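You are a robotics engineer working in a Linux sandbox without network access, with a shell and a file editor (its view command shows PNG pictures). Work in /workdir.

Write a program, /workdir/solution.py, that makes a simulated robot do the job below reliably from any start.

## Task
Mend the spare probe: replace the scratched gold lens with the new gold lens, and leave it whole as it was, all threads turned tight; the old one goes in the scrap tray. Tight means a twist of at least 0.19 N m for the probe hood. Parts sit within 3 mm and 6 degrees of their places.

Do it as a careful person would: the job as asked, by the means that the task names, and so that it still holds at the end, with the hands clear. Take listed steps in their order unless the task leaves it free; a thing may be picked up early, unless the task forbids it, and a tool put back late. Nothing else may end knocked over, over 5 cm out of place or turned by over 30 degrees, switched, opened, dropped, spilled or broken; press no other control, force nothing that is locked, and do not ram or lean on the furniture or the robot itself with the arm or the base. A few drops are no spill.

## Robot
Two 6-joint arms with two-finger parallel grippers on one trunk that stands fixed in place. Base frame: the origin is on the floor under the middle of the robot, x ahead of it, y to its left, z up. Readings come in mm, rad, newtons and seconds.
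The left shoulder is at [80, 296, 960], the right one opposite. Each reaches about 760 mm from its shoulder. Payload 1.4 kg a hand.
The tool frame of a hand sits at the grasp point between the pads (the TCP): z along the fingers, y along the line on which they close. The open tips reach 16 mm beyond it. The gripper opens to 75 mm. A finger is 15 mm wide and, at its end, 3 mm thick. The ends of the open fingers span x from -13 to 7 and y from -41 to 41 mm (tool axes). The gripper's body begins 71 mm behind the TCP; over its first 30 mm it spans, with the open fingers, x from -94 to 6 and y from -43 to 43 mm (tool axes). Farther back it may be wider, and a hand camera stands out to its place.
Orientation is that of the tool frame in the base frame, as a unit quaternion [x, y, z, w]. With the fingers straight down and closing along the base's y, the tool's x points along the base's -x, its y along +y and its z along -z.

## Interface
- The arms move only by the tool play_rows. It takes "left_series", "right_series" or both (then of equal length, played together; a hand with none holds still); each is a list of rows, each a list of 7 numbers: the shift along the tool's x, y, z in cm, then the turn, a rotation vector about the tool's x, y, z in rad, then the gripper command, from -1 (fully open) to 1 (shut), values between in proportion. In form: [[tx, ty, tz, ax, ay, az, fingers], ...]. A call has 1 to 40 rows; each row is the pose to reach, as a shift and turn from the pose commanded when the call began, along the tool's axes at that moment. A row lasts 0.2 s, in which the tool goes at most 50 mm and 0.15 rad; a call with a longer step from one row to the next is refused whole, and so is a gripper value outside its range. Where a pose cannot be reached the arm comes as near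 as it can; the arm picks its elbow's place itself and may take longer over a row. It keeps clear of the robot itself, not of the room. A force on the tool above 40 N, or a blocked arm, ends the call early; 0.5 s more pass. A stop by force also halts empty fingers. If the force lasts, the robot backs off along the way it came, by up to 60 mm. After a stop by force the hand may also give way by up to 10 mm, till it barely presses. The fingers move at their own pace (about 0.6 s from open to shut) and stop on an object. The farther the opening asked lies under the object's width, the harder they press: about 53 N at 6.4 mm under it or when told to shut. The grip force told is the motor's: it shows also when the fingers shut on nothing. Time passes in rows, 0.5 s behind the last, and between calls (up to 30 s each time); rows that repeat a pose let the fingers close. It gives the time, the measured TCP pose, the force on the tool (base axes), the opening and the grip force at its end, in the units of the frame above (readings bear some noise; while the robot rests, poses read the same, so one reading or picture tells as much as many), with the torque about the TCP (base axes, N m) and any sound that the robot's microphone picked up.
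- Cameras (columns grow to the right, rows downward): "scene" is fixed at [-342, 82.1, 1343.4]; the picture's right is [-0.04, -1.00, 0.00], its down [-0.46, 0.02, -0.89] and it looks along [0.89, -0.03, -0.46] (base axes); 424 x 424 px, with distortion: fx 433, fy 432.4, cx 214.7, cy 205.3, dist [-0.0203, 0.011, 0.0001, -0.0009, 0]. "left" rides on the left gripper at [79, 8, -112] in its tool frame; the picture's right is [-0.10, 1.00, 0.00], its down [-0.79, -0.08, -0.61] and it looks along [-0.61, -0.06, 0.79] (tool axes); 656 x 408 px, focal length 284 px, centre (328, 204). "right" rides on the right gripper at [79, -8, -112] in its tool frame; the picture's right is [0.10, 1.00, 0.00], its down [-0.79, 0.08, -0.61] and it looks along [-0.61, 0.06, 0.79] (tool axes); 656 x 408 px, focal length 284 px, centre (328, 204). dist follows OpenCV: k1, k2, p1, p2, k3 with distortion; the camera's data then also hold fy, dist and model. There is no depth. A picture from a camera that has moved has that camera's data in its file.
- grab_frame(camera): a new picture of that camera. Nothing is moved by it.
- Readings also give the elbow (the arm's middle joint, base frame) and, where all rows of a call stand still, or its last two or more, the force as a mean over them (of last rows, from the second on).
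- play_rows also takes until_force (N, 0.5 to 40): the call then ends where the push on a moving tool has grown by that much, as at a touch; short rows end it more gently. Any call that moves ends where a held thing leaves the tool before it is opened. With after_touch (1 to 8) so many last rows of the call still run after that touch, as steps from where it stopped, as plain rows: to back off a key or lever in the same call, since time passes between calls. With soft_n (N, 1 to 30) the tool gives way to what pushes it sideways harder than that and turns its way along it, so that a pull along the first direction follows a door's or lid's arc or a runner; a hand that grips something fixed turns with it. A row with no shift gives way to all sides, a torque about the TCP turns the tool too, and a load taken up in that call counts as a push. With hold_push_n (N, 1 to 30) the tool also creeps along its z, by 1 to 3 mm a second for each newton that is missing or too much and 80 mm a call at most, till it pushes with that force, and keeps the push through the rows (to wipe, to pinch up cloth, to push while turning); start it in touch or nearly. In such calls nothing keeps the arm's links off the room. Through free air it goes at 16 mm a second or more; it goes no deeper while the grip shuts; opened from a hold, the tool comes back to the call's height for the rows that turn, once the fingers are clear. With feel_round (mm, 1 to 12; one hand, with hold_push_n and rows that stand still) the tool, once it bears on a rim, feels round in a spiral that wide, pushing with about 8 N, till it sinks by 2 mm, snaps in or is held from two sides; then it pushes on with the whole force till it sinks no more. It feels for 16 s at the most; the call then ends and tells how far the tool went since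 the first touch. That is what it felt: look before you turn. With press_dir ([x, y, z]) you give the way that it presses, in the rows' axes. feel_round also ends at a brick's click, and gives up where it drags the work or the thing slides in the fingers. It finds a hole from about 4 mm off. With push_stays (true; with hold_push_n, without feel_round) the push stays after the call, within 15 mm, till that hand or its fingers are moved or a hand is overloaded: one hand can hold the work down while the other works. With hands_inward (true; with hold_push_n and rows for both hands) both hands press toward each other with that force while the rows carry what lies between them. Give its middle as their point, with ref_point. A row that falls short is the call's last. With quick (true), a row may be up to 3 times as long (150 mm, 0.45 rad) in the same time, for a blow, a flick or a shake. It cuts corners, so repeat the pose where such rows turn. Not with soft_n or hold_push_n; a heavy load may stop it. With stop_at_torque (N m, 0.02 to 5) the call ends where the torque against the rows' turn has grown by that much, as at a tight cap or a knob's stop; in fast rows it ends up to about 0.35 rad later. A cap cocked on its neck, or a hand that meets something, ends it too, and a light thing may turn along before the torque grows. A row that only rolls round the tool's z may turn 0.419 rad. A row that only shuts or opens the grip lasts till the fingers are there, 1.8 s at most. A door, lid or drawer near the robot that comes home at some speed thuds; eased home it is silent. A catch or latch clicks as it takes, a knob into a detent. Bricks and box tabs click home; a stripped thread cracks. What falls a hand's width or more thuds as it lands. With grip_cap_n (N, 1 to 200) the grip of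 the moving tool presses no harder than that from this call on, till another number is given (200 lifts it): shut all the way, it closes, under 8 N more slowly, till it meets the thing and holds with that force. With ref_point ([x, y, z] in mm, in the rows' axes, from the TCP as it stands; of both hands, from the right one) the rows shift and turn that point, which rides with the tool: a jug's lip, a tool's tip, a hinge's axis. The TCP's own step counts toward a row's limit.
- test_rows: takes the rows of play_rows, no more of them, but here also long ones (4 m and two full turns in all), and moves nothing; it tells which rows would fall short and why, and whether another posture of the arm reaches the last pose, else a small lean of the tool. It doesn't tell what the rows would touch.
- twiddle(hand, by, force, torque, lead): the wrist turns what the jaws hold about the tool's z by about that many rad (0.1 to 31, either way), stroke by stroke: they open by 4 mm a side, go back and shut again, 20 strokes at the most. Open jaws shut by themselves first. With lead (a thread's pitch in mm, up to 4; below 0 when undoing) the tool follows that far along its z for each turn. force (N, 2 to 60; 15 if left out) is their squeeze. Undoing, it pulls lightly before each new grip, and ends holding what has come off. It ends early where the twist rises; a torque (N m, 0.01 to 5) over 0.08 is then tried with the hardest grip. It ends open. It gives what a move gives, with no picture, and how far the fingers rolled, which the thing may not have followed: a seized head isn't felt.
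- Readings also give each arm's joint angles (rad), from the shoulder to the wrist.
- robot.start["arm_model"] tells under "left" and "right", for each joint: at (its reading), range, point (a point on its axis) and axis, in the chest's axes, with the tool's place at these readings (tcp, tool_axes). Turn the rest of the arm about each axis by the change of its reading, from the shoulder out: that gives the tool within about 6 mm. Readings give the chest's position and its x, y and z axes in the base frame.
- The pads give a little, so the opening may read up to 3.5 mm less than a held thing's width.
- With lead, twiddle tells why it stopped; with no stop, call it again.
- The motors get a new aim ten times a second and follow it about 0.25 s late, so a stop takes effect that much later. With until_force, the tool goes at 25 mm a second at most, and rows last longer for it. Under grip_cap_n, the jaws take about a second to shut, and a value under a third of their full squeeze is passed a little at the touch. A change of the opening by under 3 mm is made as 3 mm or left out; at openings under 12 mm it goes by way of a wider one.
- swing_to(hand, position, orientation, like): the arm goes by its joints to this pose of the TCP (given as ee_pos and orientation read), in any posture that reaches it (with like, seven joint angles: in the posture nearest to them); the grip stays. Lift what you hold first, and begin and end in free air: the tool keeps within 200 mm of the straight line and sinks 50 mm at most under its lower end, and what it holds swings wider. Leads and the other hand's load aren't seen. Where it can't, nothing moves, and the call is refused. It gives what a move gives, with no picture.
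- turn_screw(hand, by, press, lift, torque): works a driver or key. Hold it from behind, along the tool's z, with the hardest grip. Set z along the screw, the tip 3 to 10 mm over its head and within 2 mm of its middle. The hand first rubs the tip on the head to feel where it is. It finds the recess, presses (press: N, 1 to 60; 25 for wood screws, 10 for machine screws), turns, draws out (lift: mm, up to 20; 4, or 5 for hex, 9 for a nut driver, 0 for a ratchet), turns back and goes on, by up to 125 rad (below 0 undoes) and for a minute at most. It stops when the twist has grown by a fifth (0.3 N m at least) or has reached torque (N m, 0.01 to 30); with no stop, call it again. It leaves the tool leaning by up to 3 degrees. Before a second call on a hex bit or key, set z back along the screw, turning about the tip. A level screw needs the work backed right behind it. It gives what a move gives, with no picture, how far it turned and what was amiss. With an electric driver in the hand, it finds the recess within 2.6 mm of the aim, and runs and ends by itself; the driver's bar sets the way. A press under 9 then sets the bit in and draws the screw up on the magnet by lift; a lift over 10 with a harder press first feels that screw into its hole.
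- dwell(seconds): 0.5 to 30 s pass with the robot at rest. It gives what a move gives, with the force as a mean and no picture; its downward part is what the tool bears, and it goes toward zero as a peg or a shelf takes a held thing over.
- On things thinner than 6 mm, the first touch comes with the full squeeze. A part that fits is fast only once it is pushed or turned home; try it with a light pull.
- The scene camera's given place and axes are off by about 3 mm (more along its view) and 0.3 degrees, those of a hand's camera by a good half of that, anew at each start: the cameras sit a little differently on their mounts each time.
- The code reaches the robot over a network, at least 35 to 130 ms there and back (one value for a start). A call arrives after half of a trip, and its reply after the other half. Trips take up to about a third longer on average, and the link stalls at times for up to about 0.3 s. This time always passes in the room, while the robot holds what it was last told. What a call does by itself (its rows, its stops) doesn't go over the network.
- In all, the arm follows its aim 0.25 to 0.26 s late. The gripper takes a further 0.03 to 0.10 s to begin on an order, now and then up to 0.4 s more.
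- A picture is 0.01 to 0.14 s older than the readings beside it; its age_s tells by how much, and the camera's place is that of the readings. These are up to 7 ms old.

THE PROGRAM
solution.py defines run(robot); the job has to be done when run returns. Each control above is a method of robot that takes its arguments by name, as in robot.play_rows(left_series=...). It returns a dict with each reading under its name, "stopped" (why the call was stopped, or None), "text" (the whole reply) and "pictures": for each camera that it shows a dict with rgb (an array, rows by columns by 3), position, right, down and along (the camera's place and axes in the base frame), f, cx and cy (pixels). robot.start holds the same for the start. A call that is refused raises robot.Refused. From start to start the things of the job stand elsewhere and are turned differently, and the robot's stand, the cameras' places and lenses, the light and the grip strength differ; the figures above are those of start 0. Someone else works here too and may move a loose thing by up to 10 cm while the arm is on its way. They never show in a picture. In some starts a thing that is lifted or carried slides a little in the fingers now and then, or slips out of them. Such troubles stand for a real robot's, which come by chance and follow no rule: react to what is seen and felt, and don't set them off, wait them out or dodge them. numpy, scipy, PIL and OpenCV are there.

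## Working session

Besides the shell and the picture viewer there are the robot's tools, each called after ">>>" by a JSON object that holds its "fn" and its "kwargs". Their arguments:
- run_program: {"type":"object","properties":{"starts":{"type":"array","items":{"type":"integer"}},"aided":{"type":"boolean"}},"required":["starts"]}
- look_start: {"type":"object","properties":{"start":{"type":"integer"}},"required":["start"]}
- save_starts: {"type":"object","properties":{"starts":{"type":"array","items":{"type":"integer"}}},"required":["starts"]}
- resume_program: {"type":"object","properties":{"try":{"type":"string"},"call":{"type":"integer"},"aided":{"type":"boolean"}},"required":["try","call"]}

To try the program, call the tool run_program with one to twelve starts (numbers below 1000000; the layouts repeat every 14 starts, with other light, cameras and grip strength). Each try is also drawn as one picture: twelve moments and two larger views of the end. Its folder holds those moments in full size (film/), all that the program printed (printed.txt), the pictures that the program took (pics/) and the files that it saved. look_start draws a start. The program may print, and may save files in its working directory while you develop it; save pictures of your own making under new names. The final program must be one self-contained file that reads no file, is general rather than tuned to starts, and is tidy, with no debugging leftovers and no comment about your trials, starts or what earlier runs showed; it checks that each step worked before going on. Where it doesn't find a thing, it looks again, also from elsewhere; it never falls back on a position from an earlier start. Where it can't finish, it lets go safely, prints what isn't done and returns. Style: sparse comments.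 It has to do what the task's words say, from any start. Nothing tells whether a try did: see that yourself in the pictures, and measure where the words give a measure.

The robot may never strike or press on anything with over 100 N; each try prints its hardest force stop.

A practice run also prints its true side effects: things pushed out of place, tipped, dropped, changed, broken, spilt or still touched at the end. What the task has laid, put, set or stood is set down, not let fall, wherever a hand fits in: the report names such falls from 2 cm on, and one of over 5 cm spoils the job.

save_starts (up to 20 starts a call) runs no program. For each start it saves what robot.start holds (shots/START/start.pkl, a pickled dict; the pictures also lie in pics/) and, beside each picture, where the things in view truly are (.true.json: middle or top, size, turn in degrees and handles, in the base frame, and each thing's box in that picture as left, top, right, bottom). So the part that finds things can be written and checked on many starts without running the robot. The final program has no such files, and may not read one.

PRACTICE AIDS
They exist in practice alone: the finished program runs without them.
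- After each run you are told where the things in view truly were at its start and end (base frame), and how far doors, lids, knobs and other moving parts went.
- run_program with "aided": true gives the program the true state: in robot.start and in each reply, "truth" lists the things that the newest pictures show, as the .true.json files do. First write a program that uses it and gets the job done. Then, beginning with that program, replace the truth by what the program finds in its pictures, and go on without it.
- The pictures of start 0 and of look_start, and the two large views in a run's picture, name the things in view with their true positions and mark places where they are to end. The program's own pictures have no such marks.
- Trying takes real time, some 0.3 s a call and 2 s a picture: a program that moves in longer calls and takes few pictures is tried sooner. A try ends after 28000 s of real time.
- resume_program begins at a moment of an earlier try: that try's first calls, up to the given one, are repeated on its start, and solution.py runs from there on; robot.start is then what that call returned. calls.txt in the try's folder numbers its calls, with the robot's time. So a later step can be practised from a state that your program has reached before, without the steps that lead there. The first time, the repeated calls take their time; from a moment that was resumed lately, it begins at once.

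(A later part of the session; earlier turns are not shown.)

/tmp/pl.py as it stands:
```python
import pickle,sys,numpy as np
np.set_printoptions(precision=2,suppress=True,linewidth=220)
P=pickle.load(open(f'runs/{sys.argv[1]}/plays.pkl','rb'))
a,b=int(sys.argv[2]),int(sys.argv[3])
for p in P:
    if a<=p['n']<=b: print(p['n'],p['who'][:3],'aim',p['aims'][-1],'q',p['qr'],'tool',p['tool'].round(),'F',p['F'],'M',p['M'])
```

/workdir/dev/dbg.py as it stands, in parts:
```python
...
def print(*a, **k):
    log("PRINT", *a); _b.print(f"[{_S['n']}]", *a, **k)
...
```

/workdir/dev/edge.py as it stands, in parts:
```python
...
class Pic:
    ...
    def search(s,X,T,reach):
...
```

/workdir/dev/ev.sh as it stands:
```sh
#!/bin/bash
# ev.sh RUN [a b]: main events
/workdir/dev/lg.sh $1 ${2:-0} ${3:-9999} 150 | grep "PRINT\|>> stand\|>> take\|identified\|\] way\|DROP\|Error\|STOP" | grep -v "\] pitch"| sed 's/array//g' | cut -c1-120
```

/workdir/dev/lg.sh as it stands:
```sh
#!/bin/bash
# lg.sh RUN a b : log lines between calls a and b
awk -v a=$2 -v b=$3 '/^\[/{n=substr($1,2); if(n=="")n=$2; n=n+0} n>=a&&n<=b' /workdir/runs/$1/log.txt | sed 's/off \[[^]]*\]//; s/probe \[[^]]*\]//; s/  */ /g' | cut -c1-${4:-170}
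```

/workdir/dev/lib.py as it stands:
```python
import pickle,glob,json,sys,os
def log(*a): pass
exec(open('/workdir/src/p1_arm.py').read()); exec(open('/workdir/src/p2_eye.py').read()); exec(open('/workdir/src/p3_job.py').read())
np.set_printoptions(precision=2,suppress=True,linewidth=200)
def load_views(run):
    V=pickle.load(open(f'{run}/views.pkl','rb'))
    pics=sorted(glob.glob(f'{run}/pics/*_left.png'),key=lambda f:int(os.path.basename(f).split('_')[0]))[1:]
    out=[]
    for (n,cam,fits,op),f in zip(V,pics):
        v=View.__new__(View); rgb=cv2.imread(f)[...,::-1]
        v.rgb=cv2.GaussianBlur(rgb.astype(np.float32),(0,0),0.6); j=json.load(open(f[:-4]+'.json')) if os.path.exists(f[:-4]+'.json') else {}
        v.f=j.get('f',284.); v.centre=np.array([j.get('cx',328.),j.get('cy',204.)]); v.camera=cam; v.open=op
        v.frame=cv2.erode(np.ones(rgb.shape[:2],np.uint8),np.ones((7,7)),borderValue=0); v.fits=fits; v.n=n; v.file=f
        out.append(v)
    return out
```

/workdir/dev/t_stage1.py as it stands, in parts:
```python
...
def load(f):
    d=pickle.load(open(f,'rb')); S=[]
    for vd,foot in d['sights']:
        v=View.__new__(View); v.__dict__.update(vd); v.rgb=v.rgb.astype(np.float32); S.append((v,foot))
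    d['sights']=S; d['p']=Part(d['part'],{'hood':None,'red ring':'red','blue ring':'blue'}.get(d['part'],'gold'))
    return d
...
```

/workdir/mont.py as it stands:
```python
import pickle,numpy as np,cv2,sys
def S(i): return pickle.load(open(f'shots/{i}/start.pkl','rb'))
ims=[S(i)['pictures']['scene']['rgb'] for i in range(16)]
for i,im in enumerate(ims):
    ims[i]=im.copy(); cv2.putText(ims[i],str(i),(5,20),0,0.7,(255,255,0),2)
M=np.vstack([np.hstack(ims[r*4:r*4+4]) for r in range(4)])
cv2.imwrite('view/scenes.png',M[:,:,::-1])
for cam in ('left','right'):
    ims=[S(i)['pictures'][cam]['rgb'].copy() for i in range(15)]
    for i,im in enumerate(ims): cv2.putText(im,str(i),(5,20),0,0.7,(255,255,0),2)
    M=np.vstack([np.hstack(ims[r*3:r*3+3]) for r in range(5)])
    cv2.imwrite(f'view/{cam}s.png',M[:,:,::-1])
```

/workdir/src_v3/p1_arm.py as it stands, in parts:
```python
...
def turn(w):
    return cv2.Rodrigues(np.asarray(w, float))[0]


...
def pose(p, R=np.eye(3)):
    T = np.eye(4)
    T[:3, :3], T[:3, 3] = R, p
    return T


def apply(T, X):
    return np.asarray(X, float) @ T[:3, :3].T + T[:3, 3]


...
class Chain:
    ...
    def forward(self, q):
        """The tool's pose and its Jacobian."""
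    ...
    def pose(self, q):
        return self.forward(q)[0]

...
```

```bash
cd /workdir && cat dev/t_close.py | head -30; ls shots | head -50 | tr '\n' ' '; cat runs/060_start521/pics/*left.true.json 2>/dev/null | head -5; ls runs/060_start521/pics | head; ls runs/060_start521/film
```

```text
exec(open('/workdir/dev/lib.py').read())
class Rb:
    def __init__(s,st): s.start=st
def job(run):
    S=pickle.load(open(run+'/state.pkl','rb')); j=Job(Rb(S['start']))
    for k in ('table','off_table','unseen','tray','right'): setattr(j,k,S[k])
    j.eye.x=S['x']; j.eye.mount=S['mount']; j.arm.error=S['err']; j.probe_known=True; j.stack=[]
    j.arm.jaws=lambda *a:None; j.poses=[]; j.travel=lambda g:j.poses.append(g); j.look=lambda:None
    return j,S
if __name__=='__main__':
  for run,foot in (('runs/059_start507',[556,-94,740]),('runs/059_start510',[657,72,740])):
    j,S=job(run); foot=np.array(foot,float); arm=j.arm; X=hand_points(20); print(run,arm.chain.distance(foot), j.off_table[cell_of(foot)])
    for height,pitch in []:
        R = facing(arm.chain.bearing(foot), pitch); goal = pose(foot + height * (UP - (pitch - 0.1) * R[:3, 2] * [2, 2, 0]), R); hand=apply(goal,X)
        print(height,pitch,round(j.clearance(hand)),round(j.unseen_depth(hand)),round(arm.room(goal),2),j.in_sight(goal@j.eye.mount,foot))
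    for x in range(720,160,-40):
        print(x,''.join(str(len(list(j.close_looks(np.array([x,y,740.]))))) for y in range(520,-200,-30)))
0 1 10 11 12 13 14 15 16 17 18 19 2 3 300 310 4 5 6 7 8 9 000_left.json
000_left.png
000_right.json
000_right.png
000_scene.json
000_scene.png
005_left.json
005_left.png
007_left.json
007_left.png
00_0s.png
01_24s.png
02_60s.png
03_83s.png
04_121s.png
05_165s.png
06_246s.png
07_312s.png
08_443s.png
09_549s.png
10_721s.png
11_795s.png
```

```bash
cd /workdir && cat dev/lib.py | head -30; cat > /tmp/tq.py <<'E'
exec(open('/workdir/dev/lib.py').read())
st=pickle.load(open('shots/3/start.pkl','rb'))
ch=Chain(st)
np.set_printoptions(precision=2,suppress=True,linewidth=220)
P=pickle.load(open('runs/060_start521/plays.pkl','rb'))
for p in P:
    if p['n'] in (280,282,283,284,287,135):
        T,J=ch.forward(p['qr']); J=J.copy(); J[:3]/=1000
        print(p['n'],'tau',J.T@np.r_[p['F'],p['M']])
        Tq=np.eye(4); pts=[]
        for axis, point, angle in zip(ch.axis, ch.point, p['qr'] - ch.at):
            pts.append(apply(Tq,point)); R=turn(axis*angle); Tq=Tq@pose(point-R@point,R)
        print(np.round(pts).tolist(), T[:3,3].round(), T[:3,2])
E
python3 /tmp/tq.py
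```

```text
import pickle,glob,json,sys,os
def log(*a): pass
exec(open('/workdir/src/p1_arm.py').read()); exec(open('/workdir/src/p2_eye.py').read()); exec(open('/workdir/src/p3_job.py').read())
np.set_printoptions(precision=2,suppress=True,linewidth=200)
def load_views(run):
    V=pickle.load(open(f'{run}/views.pkl','rb'))
    pics=sorted(glob.glob(f'{run}/pics/*_left.png'),key=lambda f:int(os.path.basename(f).split('_')[0]))[1:]
    out=[]
    for (n,cam,fits,op),f in zip(V,pics):
        v=View.__new__(View); rgb=cv2.imread(f)[...,::-1]
        v.rgb=cv2.GaussianBlur(rgb.astype(np.float32),(0,0),0.6); j=json.load(open(f[:-4]+'.json')) if os.path.exists(f[:-4]+'.json') else {}
        v.f=j.get('f',284.); v.centre=np.array([j.get('cx',328.),j.get('cy',204.)]); v.camera=cam; v.open=op
        v.frame=cv2.erode(np.ones(rgb.shape[:2],np.uint8),np.ones((7,7)),borderValue=0); v.fits=fits; v.n=n; v.file=f
        out.append(v)
    return out
135 tau [ 0.58 -0.06  0.87  0.76 -0.09 -0.05]
[[60.0, 300.0, 919.0], [74.0, 286.0, 960.0], [248.0, 114.0, 1059.0], [413.0, -51.0, 962.0], [470.0, -107.0, 937.0], [473.0, -99.0, 884.0]] [ 529. -129.  762.] [ 0.64 -0.33 -0.69]
280 tau [-1.42 -3.46  1.99  2.75  0.85  0.29]
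[[60.0, 300.0, 919.0], [74.0, 286.0, 960.0], [242.0, 111.0, 1066.0], [414.0, -68.0, 1026.0], [466.0, -122.0, 989.0], [469.0, -100.0, 941.0]] [ 530. -100.  817.] [ 0.7  -0.03 -0.71]
282 tau [-1.9  -7.28 -1.9   0.03  0.89  0.76]
[[60.0, 300.0, 919.0], [74.0, 286.0, 960.0], [241.0, 111.0, 1066.0], [413.0, -69.0, 1024.0], [465.0, -123.0, 987.0], [468.0, -101.0, 939.0]] [ 530. -100.  816.] [ 0.71 -0.02 -0.7 ]
283 tau [-2.38 -8.65 -2.01  0.23  1.07  1.05]
[[60.0, 300.0, 919.0], [74.0, 286.0, 960.0], [240.0, 110.0, 1067.0], [410.0, -70.0, 1020.0], [463.0, -125.0, 985.0], [466.0, -103.0, 937.0]] [ 531. -103.  814.] [ 0.72 -0.03 -0.69]
284 tau [-1.89 -9.37 -2.25 -0.04  1.07  1.21]
[[60.0, 300.0, 919.0], [74.0, 286.0, 960.0], [239.0, 110.0, 1067.0], [409.0, -70.0, 1017.0], [461.0, -125.0, 982.0], [466.0, -103.0, 934.0]] [ 533. -103.  814.] [ 0.74 -0.02 -0.68]
287 tau [-0.97 -0.06  1.07  0.92  0.32  0.13]
[[60.0, 300.0, 919.0], [74.0, 286.0, 960.0], [239.0, 110.0, 1068.0], [409.0, -70.0, 1020.0], [461.0, -125.0, 984.0], [465.0, -102.0, 937.0]] [533. -99. 816.] [ 0.74  0.   -0.67]
```

View /workdir/runs/060_start521/film/09_549s.png

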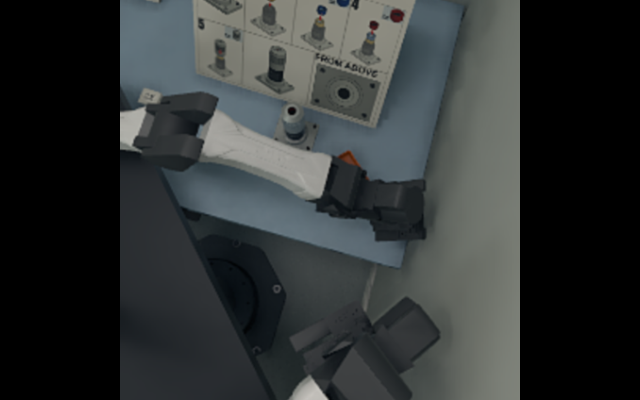

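```bash
cd /workdir && python3 dev/mont.py $(for i in 0 1 2 3 4 5 6 7 8 9 10 11 12 13; do echo shots/$i/pics/000_scene.png; done) -c 5 -s 0.7 -g 1; cp view/m.png view/scenes14.png; python3 dev/mont.py runs/060_start521/pics/{176,177,180,181,281,282}_left.png runs/060_start521/v0176.jpg runs/060_start521/v0180.jpg runs/060_start521/v0281.jpg runs/060_start521/v0008.jpg runs/060_start521/v0010.jpg -c 3 -s 0.42 -g 1 2>&1 | tail -1; ls runs/060_start521/v0*.jpg | tr '\n' ' ' | sed 's#runs/060_start521/##g'
```

```text
v0004.jpg v0006.jpg v0008.jpg v0010.jpg v0013.jpg v0017.jpg v0019.jpg v0022.jpg v0025.jpg v0030.jpg v0041.jpg v0046.jpg v0058.jpg v0063.jpg v0067.jpg v0070.jpg v0072.jpg v0074.jpg v0076.jpg v0078.jpg v0080.jpg v0082.jpg v0084.jpg v0086.jpg v0088.jpg v0090.jpg v0092.jpg v0095.jpg v0097.jpg v0100.jpg v0102.jpg v0104.jpg v0108.jpg v0114.jpg v0118.jpg v0125.jpg v0128.jpg v0139.jpg v0144.jpg v0148.jpg v0151.jpg v0153.jpg v0155.jpg v0157.jpg v0159.jpg v0161.jpg v0163.jpg v0165.jpg v0167.jpg v0169.jpg v0171.jpg v0173.jpg v0176.jpg v0180.jpg v0184.jpg v0186.jpg v0188.jpg v0195.jpg v0198.jpg v0200.jpg v0202.jpg v0204.jpg v0206.jpg v0208.jpg v0210.jpg v0212.jpg v0214.jpg v0216.jpg v0218.jpg v0220.jpg v0223.jpg v0227.jpg v0232.jpg v0234.jpg v0236.jpg v0243.jpg v0246.jpg v0248.jpg v0250.jpg v0252.jpg v0254.jpg v0256.jpg v0258.jpg v0260.jpg v0262.jpg v0264.jpg v0266.jpg v0268.jpg v0271.jpg v0274.jpg v0276.jpg v0278.jpg v0281.jpg v0290.jpg v0293.jpg v0295.jpg v0297.jpg v0299.jpg v0301.jpg v0303.jpg v0305.jpg v0307.jpg v0309.jpg v0311.jpg v0313.jpg v0315.jpg v0318.jpg v0323.jpg v0330.jpg v0332.jpg v0334.jpg 
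```

View /workdir/view/scenes14.png

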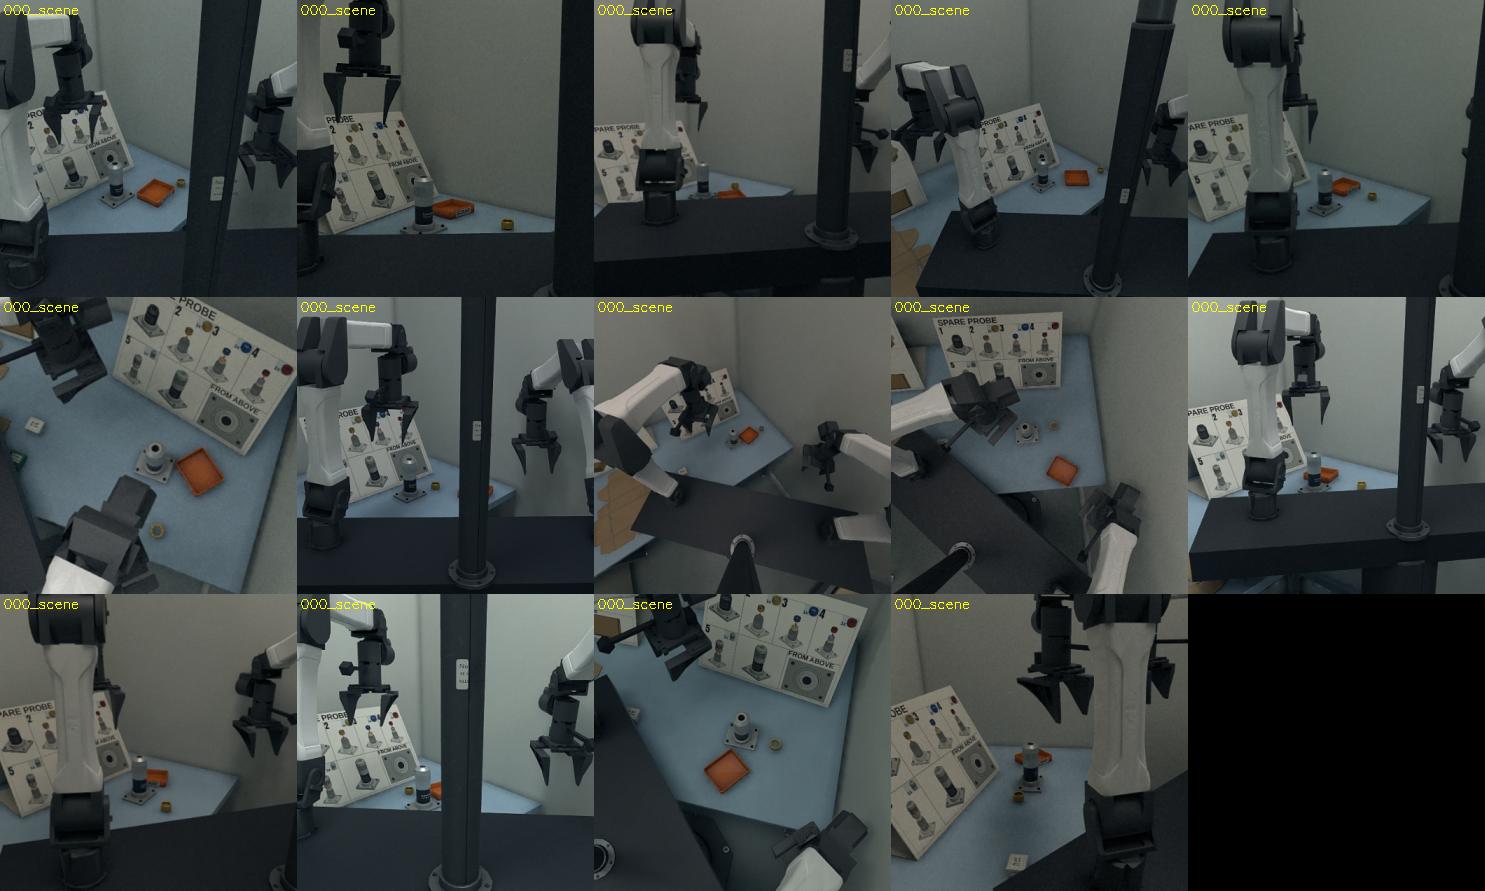

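```bash
cd /workdir && python3 - <<'E'
import glob,cv2,numpy as np,re
best={}
for f in sorted(glob.glob('runs/0[4-6]*/map.png')):
    n=int(re.search(r'start(\d+)',f).group(1)); best[n%14]=f
print(best)
ims=[]
for k in sorted(best):
    m=cv2.imread(best[k]); t=((m[...,0]>=120)&(m[...,0]==m[...,1])&(m[...,0]==m[...,2])&(m[...,0]<200)).astype(np.uint8)
    h=cv2.convexHull(cv2.findNonZero(t)); cv2.polylines(m,[h],True,(0,255,0),2)
    cv2.putText(m,str(k),(10,40),0,1.5,(0,255,255),2); ims.append(cv2.resize(m,None,fx=.4,fy=.4,interpolation=cv2.INTER_AREA))
while len(ims)%4: ims.append(ims[0]*0)
cv2.imwrite('view/maps.png',np.vstack([np.hstack(ims[i:i+4]) for i in range(0,len(ims),4)]))
E
```

```text
{4: 'runs/060_start522/map.png', 9: 'runs/056_start443/map.png', 10: 'runs/057_start458/map.png', 12: 'runs/057_start460/map.png', 13: 'runs/057_start461/map.png', 0: 'runs/060_start518/map.png', 1: 'runs/060_start519/map.png', 2: 'runs/060_start520/map.png', 3: 'runs/060_start521/map.png', 8: 'runs/057_start456/map.png', 11: 'runs/060_start529/map.png', 5: 'runs/057_start453/map.png', 6: 'runs/060_start524/map.png', 7: 'runs/060_start525/map.png'}
```

View /workdir/view/maps.png

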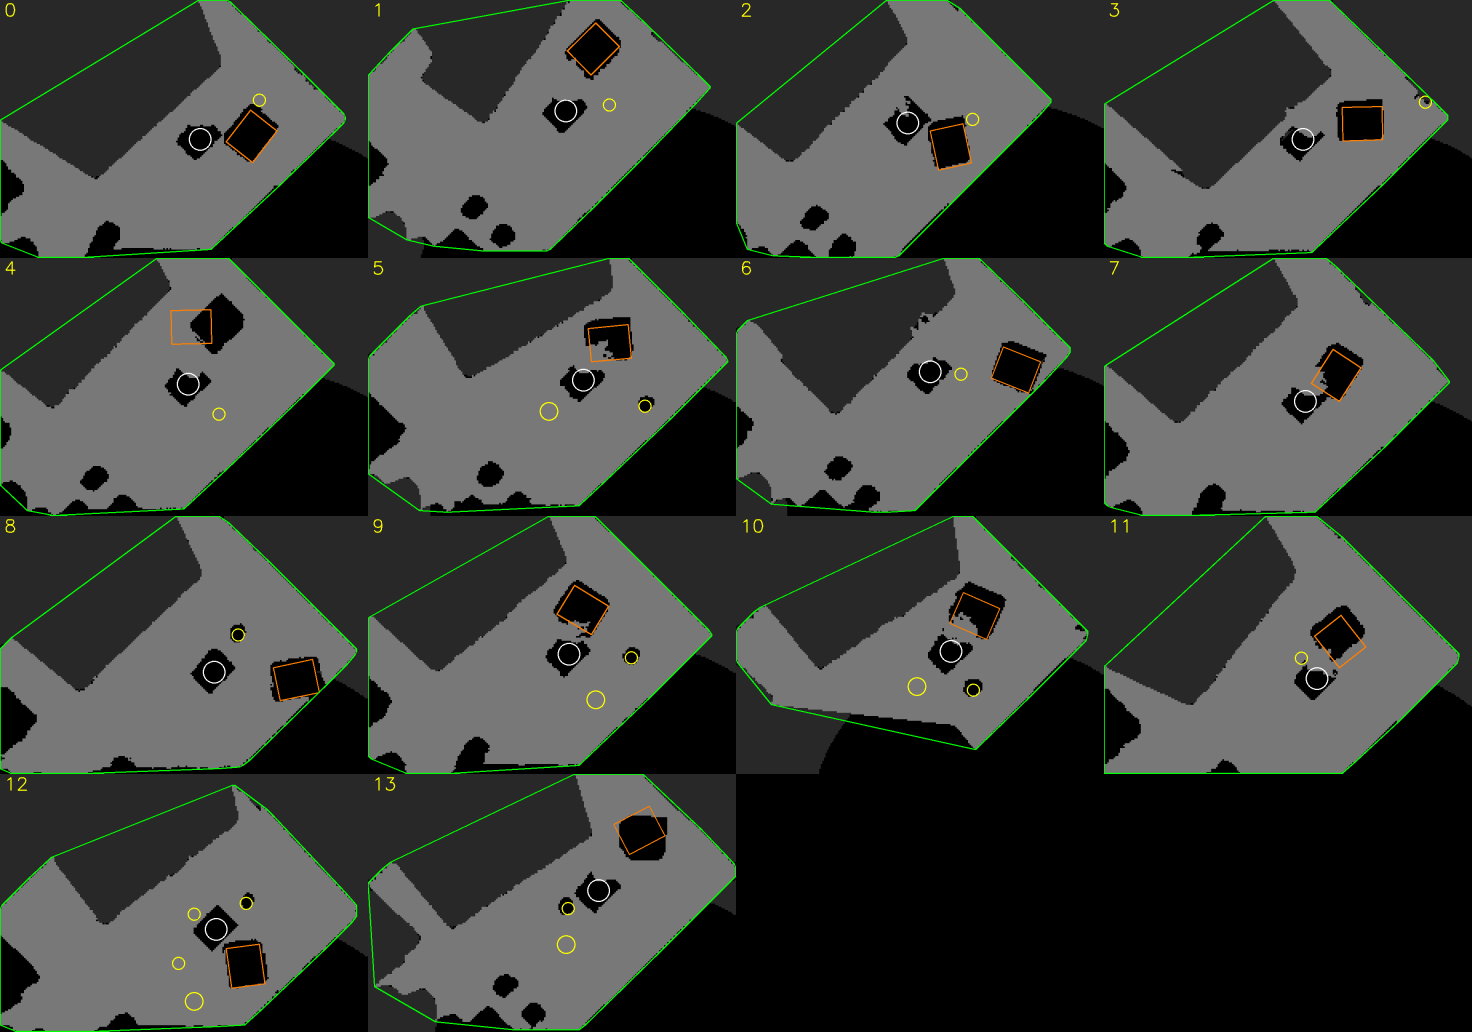

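```bash
cd /workdir && cat runs/060_start524/printed.txt; dev/ev.sh 060_start524; echo; cat runs/060_start520/printed.txt; dev/ev.sh 060_start520; cat runs/060_start525/printed.txt;  dev/ev.sh 060_start525; cat dev/sub.py
```

```text
[668.  80.] 646 ['is not where it was'] True
[635. 141.] 597 ["t of the arm's reach"] True
[510.  98.] 493 ["t of the arm's reach"] True
[ 19 32.5] >> take new lens [664.4 80.8 740. ]
[ 66 116.3] >> take new lens [652.2 119.5 740. ]
[ 105 204.6] identified new lens [661.1 76.8 740. ] (([669.8, 80.2, 757.3]), ([0., 0., 1.]))
[ 112 223.3] >> take new lens [631.5 142.8 740. ]
[ 150 298.3] >> take new lens [497.2 59.8 740. ]
[ 185 368.2] identified new lens [635.3 138.7 740. ] (([635.1, 143.5, 759.2]), ([0., 0., 1.]))
[ 193 388.3] >> take new lens [508.3 94.2 740. ]
[ 229 455.6] >> take new lens [568.1 95.3 737. ]
[ 268 536.5] identified new lens [510.3 95. 740. ] (([509.6, 96.5, 757.7]), ([0., 0., 1.]))
[ 277 562.2] >> take new lens [509.6 96.5 736.7]

[681.  73.] 661 ['is not where it was'] True
[648.  40.] 643 ['is not where it was', 'was not found'] True
[500.  69.] 497 ['is not where it was'] True
[ 19 33.5] >> take new lens [676.3 74.2 740. ]
[ 65 115.4] >> take new lens [667.2 55.8 740. ]
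[ 103 201.9] identified new lens [670.5 70.5 740. ] (([679.8, 74.5, 758.9]), ([0., 0., 1.]))
[ 110 223.5] >> take new lens [651.3 37.6 740. ]
[ 139 282.3] >> take new lens [526.4 87.5 740. ]
[ 180 371.7] identified new lens [640.5 45.3 740. ] None
[ 217 456.0] identified new lens [668.1 108.7 740. ] (([675.4, 107.8, 761.2]), ([0., 0., 1.]))
[ 224 477.9] >> take new lens [495.5 70.6 740. ]
[ 259 547.0] >> take new lens [581.4 104. 737.6]
[ 299 637.6] identified new lens [509. 64.6 740. ] (([500.4, 67.7, 760.5]), ([0., 0., 1.]))
[ 306 660.6] >> take new lens [500.4 67.7 739.5]
[673.  14.] 676 ['issed the new lens'] True
[138] Stopped: the new lens does not come to rest at the table's height. Not done: the new lens is not on the probe; the scratched lens is not in the tray; the hood is not checked as tight.
[ 17 29.3] >> take new lens [669.2 14.3 740. ]
[ 51 92.2] >> take new lens [612.1 -42.4 740. ]
[ 99 195.0] identified new lens [662.2 21.2 740. ] (([677.8, 14.4, 761.7]), ([0., 0., 1.]))
[ 106 216.4] >> take new lens [618.2 -55.2 740. ]
[ 138 276.6] PRINT Stopped: the new lens does not come to rest at the table's height. Not done: the new lens is not on t
def sub(f,a,b):
    s=open(f).read(); assert s.count(a)==1,(f,a,s.count(a)); open(f,'w').write(s.replace(a,b))
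J='/workdir/src/p3_job.py'; Y='/workdir/src/p2_eye.py'; A='/workdir/src/p1_arm.py'
```

```bash
cd /workdir && dev/lg.sh 060_start524 143 156 200; python3 /tmp/pl.py 060_start524 147 156; echo ----; dev/lg.sh 060_start520 139 182 200 | grep -v "perch\|pitch" | tail -50
```

```text
[ 144 284.8] lowered [ 1.7 -1.7 0.9]
[ 144 284.8] >> release
[ 148 289.1] look 38 [] 
 T gold lens: [630.0, 126.0, 750.0] z[740.0, 761.0] tilt 0 yaw -141.0
[ 148 289.1] refit new lens 0.81 col 0.49 [634. 140.3 761. ] (array([635.4, 140.8, 763.7]), array([0., 0., 1.]))
[ 150 298.3] pitch new lens 4.97 20.0
[ 150 298.3] >> take new lens [497.2 59.8 740. ]
[ 150 298.3] pitch new lens 4.97 20.0
[ 150 298.3] pitch new lens 4.97 20.0
[ 151 302.4] >> let_go
[ 154 307.1] >> locate new lens [568.1 95.3 758. ]
[ 155 307.1] look 39 ['0.78'] 
[ 155 307.1] perch 0.0
[ 155 307.1] cands new lens [645.2 145.6 740. ]
147 ['follow', 'move', 'back_off'] aim [ 0.18  0.94  1.23  0.26  1.1  -0.38] q [ 0.18  0.98  1.26  0.23  1.1  -0.38] tool [627. 150. 796.] F [-0.4, 0.2, -1.5] M [-0.01, -0.01, -0.03]
149 ['follow', 'move', 'travel'] aim [ 0.18  0.84  1.13  0.47  1.1  -0.38] q [ 0.18  0.88  1.14  0.44  1.1  -0.38] tool [629. 150. 871.] F [0.1, 0.3, -1.2] M [-0.01, -0.08, -0.05]
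150 ['follow', 'travel', '_work'] aim [0.03 0.12 1.58 1.3  1.53 0.13] q [0.04 0.14 1.57 1.27 1.52 0.11] tool [ 360.  290. 1003.] F [3.4, -0.6, 0.8] M [-0.07, -0.05, -0.06]
151 ['jaws', 'pick', 'take'] aim [0.03 0.12 1.58 1.3  1.53 0.13] q [0.04 0.14 1.58 1.27 1.52 0.12] tool [ 359.  290. 1003.] F [3.0, -0.2, 1.3] M [-0.06, -0.05, -0.03]
152 ['relax', 'let_go', 'g'] aim [0.04 0.13 1.58 1.27 1.51 0.11] q [0.04 0.14 1.58 1.27 1.51 0.11] tool [ 359.  289. 1003.] F [0.1, -1.3, 0.5] M [0.01, 0.04, 0.02]
153 ['jaws', 'let_go', 'g'] aim [0.04 0.13 1.58 1.27 1.51 0.11] q [0.04 0.14 1.58 1.27 1.51 0.11] tool [ 359.  289. 1003.] F [0.9, -0.2, 0.4] M [-0.02, 0.02, 0.0]
154 ['follow', 'move', 'back_off'] aim [0.04 0.21 1.28 1.52 1.51 0.11] q [0.04 0.19 1.3  1.5  1.51 0.12] tool [ 362.  288. 1055.] F [-3.2, -0.2, -2.5] M [0.0, -0.03, -0.01]
156 ['jaws', 'look_around', 'locate'] aim [0.04 0.21 1.28 1.52 1.51 0.11] q [0.04 0.19 1.3  1.5  1.51 0.12] tool [ 361.  289. 1057.] F [-2.2, 0.2, -2.0] M [0.01, -0.04, 0.03]
----
[ 139 282.3] >> take new lens [526.4 87.5 740. ]
[ 143 292.1] look 39 [] 
[ 143 292.1] refit new lens 0.02 col 0.0 [581.4 104. 758.6] None
[ 143 292.1] >> let_go
[ 146 296.9] >> locate new lens [581.4 104. 758.6]
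[ 147 296.9] look 40 ['0.00'] 
[ 147 296.9] cands new lens [656.5 34.7 740. ]
[ 150 303.8] look 41 ['0.90'] 
[ 150 303.8] cands new lens [641.8 42.6 740. ]
[ 152 306.8] look 42 ['0.95'] 
[ 152 306.8] cands new lens [641.2 42.5 740. ]
[ 154 310.1] look 43 ['0.95'] 
[ 154 310.1] cands new lens [640.5 45.3 740. ]
[ 156 313.9] look 44 ['0.86'] 
[ 156 313.9] cands new lens [643.4 44. 740. ]
[ 158 318.5] look 45 ['0.97'] 
[ 158 318.5] cands new lens [641.8 43.6 740. ]
[ 160 321.8] look 46 ['0.94'] 
[ 160 321.8] cands new lens
[ 160 321.8] bent 1.0 [0, 8, 8, 12, 12, 12, 8, 12, 8, 8, 4, 0, 0, 0]
[ 162 325.6] look 47 ['0.96'] 
[ 162 325.6] cands new lens [639.9 43. 740. ]
[ 164 328.2] look 48 ['0.93'] 
[ 164 328.2] cands new lens [642.6 43. 740. ]
[ 164 328.2] bent 1.0 [0, 0, 0, 0, 0, 0, 0, 0, 4, 4, 4, 0, 0, 0, 0, 0, 0, 0, 0, 0, 0, 0, 0, 0, 0, 0, 0, 0, 0, 0, 0]
[ 166 335.5] look 49 ['0.93'] 
[ 166 335.5] cands new lens [644.5 42.5 740. ]
[ 168 343.2] look 50 ['0.91'] 
[ 168 343.2] cands new lens [643.4 41.7 740. ]
[ 170 347.9] look 51 ['0.92'] 
[ 170 347.9] cands new lens [643.7 42.6 740. ]
[ 172 353.4] look 52 ['0.00'] 
[ 172 353.4] cands new lens [651.8 38.4 740. ]
[ 172 353.4] covered
[ 172 353.4] votes [640.5 45.3 740. ] 12 of 12
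[ 175 360.4] look 53 ['0.00'] 
[ 175 360.4] tray 0.0 False
[ 175 360.4] cands new lens [651.8 38.9 740. ]
[ 177 363.9] look 54 ['0.85'] 
 T gold lens: [690.0, 108.0, 750.0] z[740.0, 761.0] tilt 0 yaw -88.0
[ 177 363.9] tray 0.0 False
[ 177 363.9] cands new lens [670.9 104.8 740. ]
[ 180 371.7] look 55 ['0.00'] 
[ 180 371.7] tray 0.25 (array([436.3, 128.5]), 6)
[ 180 371.7] cands new lens [670. 104.5 740. ]
[ 180 371.7] evidence 0.38 [648.8 40.5 761.4] [0. 0. 1.]
[ 180 371.7] identified new lens [640.5 45.3 740. ] None
[ 180 371.7] >> let_go
```

```bash
cd /workdir && grep -m3 "probe \[" runs/060_start524/log.txt | tail -1 | cut -c1-200; grep "\] tray" runs/060_start524/log.txt | head -4; grep "\[ 150 " runs/060_start524/log.txt | cut -c1-200; grep -n "off \[" runs/060_start524/log.txt | sed -n 38p | cut -c1-200; grep -l "out of the arm" runs/0[3-5]*/printed.txt
```

```text
[   7    9.8] look 3 ['0.81'] probe [518.4 171. ] off [  -1.5  -16.1   12.3   -2.1   57.1 -117.3]
[  19   32.5] tray 1.0 (array([518.8, -36.2]), 66)
[  19   32.5] tray 0.44 (array([522.5, -39.8]), 69)
[  19   32.5] tray 0.5 (array([521.6, -43.3]), 69)
[  19   32.5] tray 1.0 (array([523.9, -41.3]), 69)
[ 150  298.3] pitch new lens 4.97 20.0
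[ 150  298.3] >> take new lens [497.2  59.8 740. ]
[ 150  298.3] pitch new lens 4.97 20.0
[ 150  298.3] pitch new lens 4.97 20.0
133:[ 148  289.1] look 38 [] probe [515.5 174.8] off [  -4.    -7.8    5.7   -2.    52.2 -113.1] 
runs/040_start251/printed.txt
runs/042_start265/printed.txt
runs/057_start461/printed.txt
```

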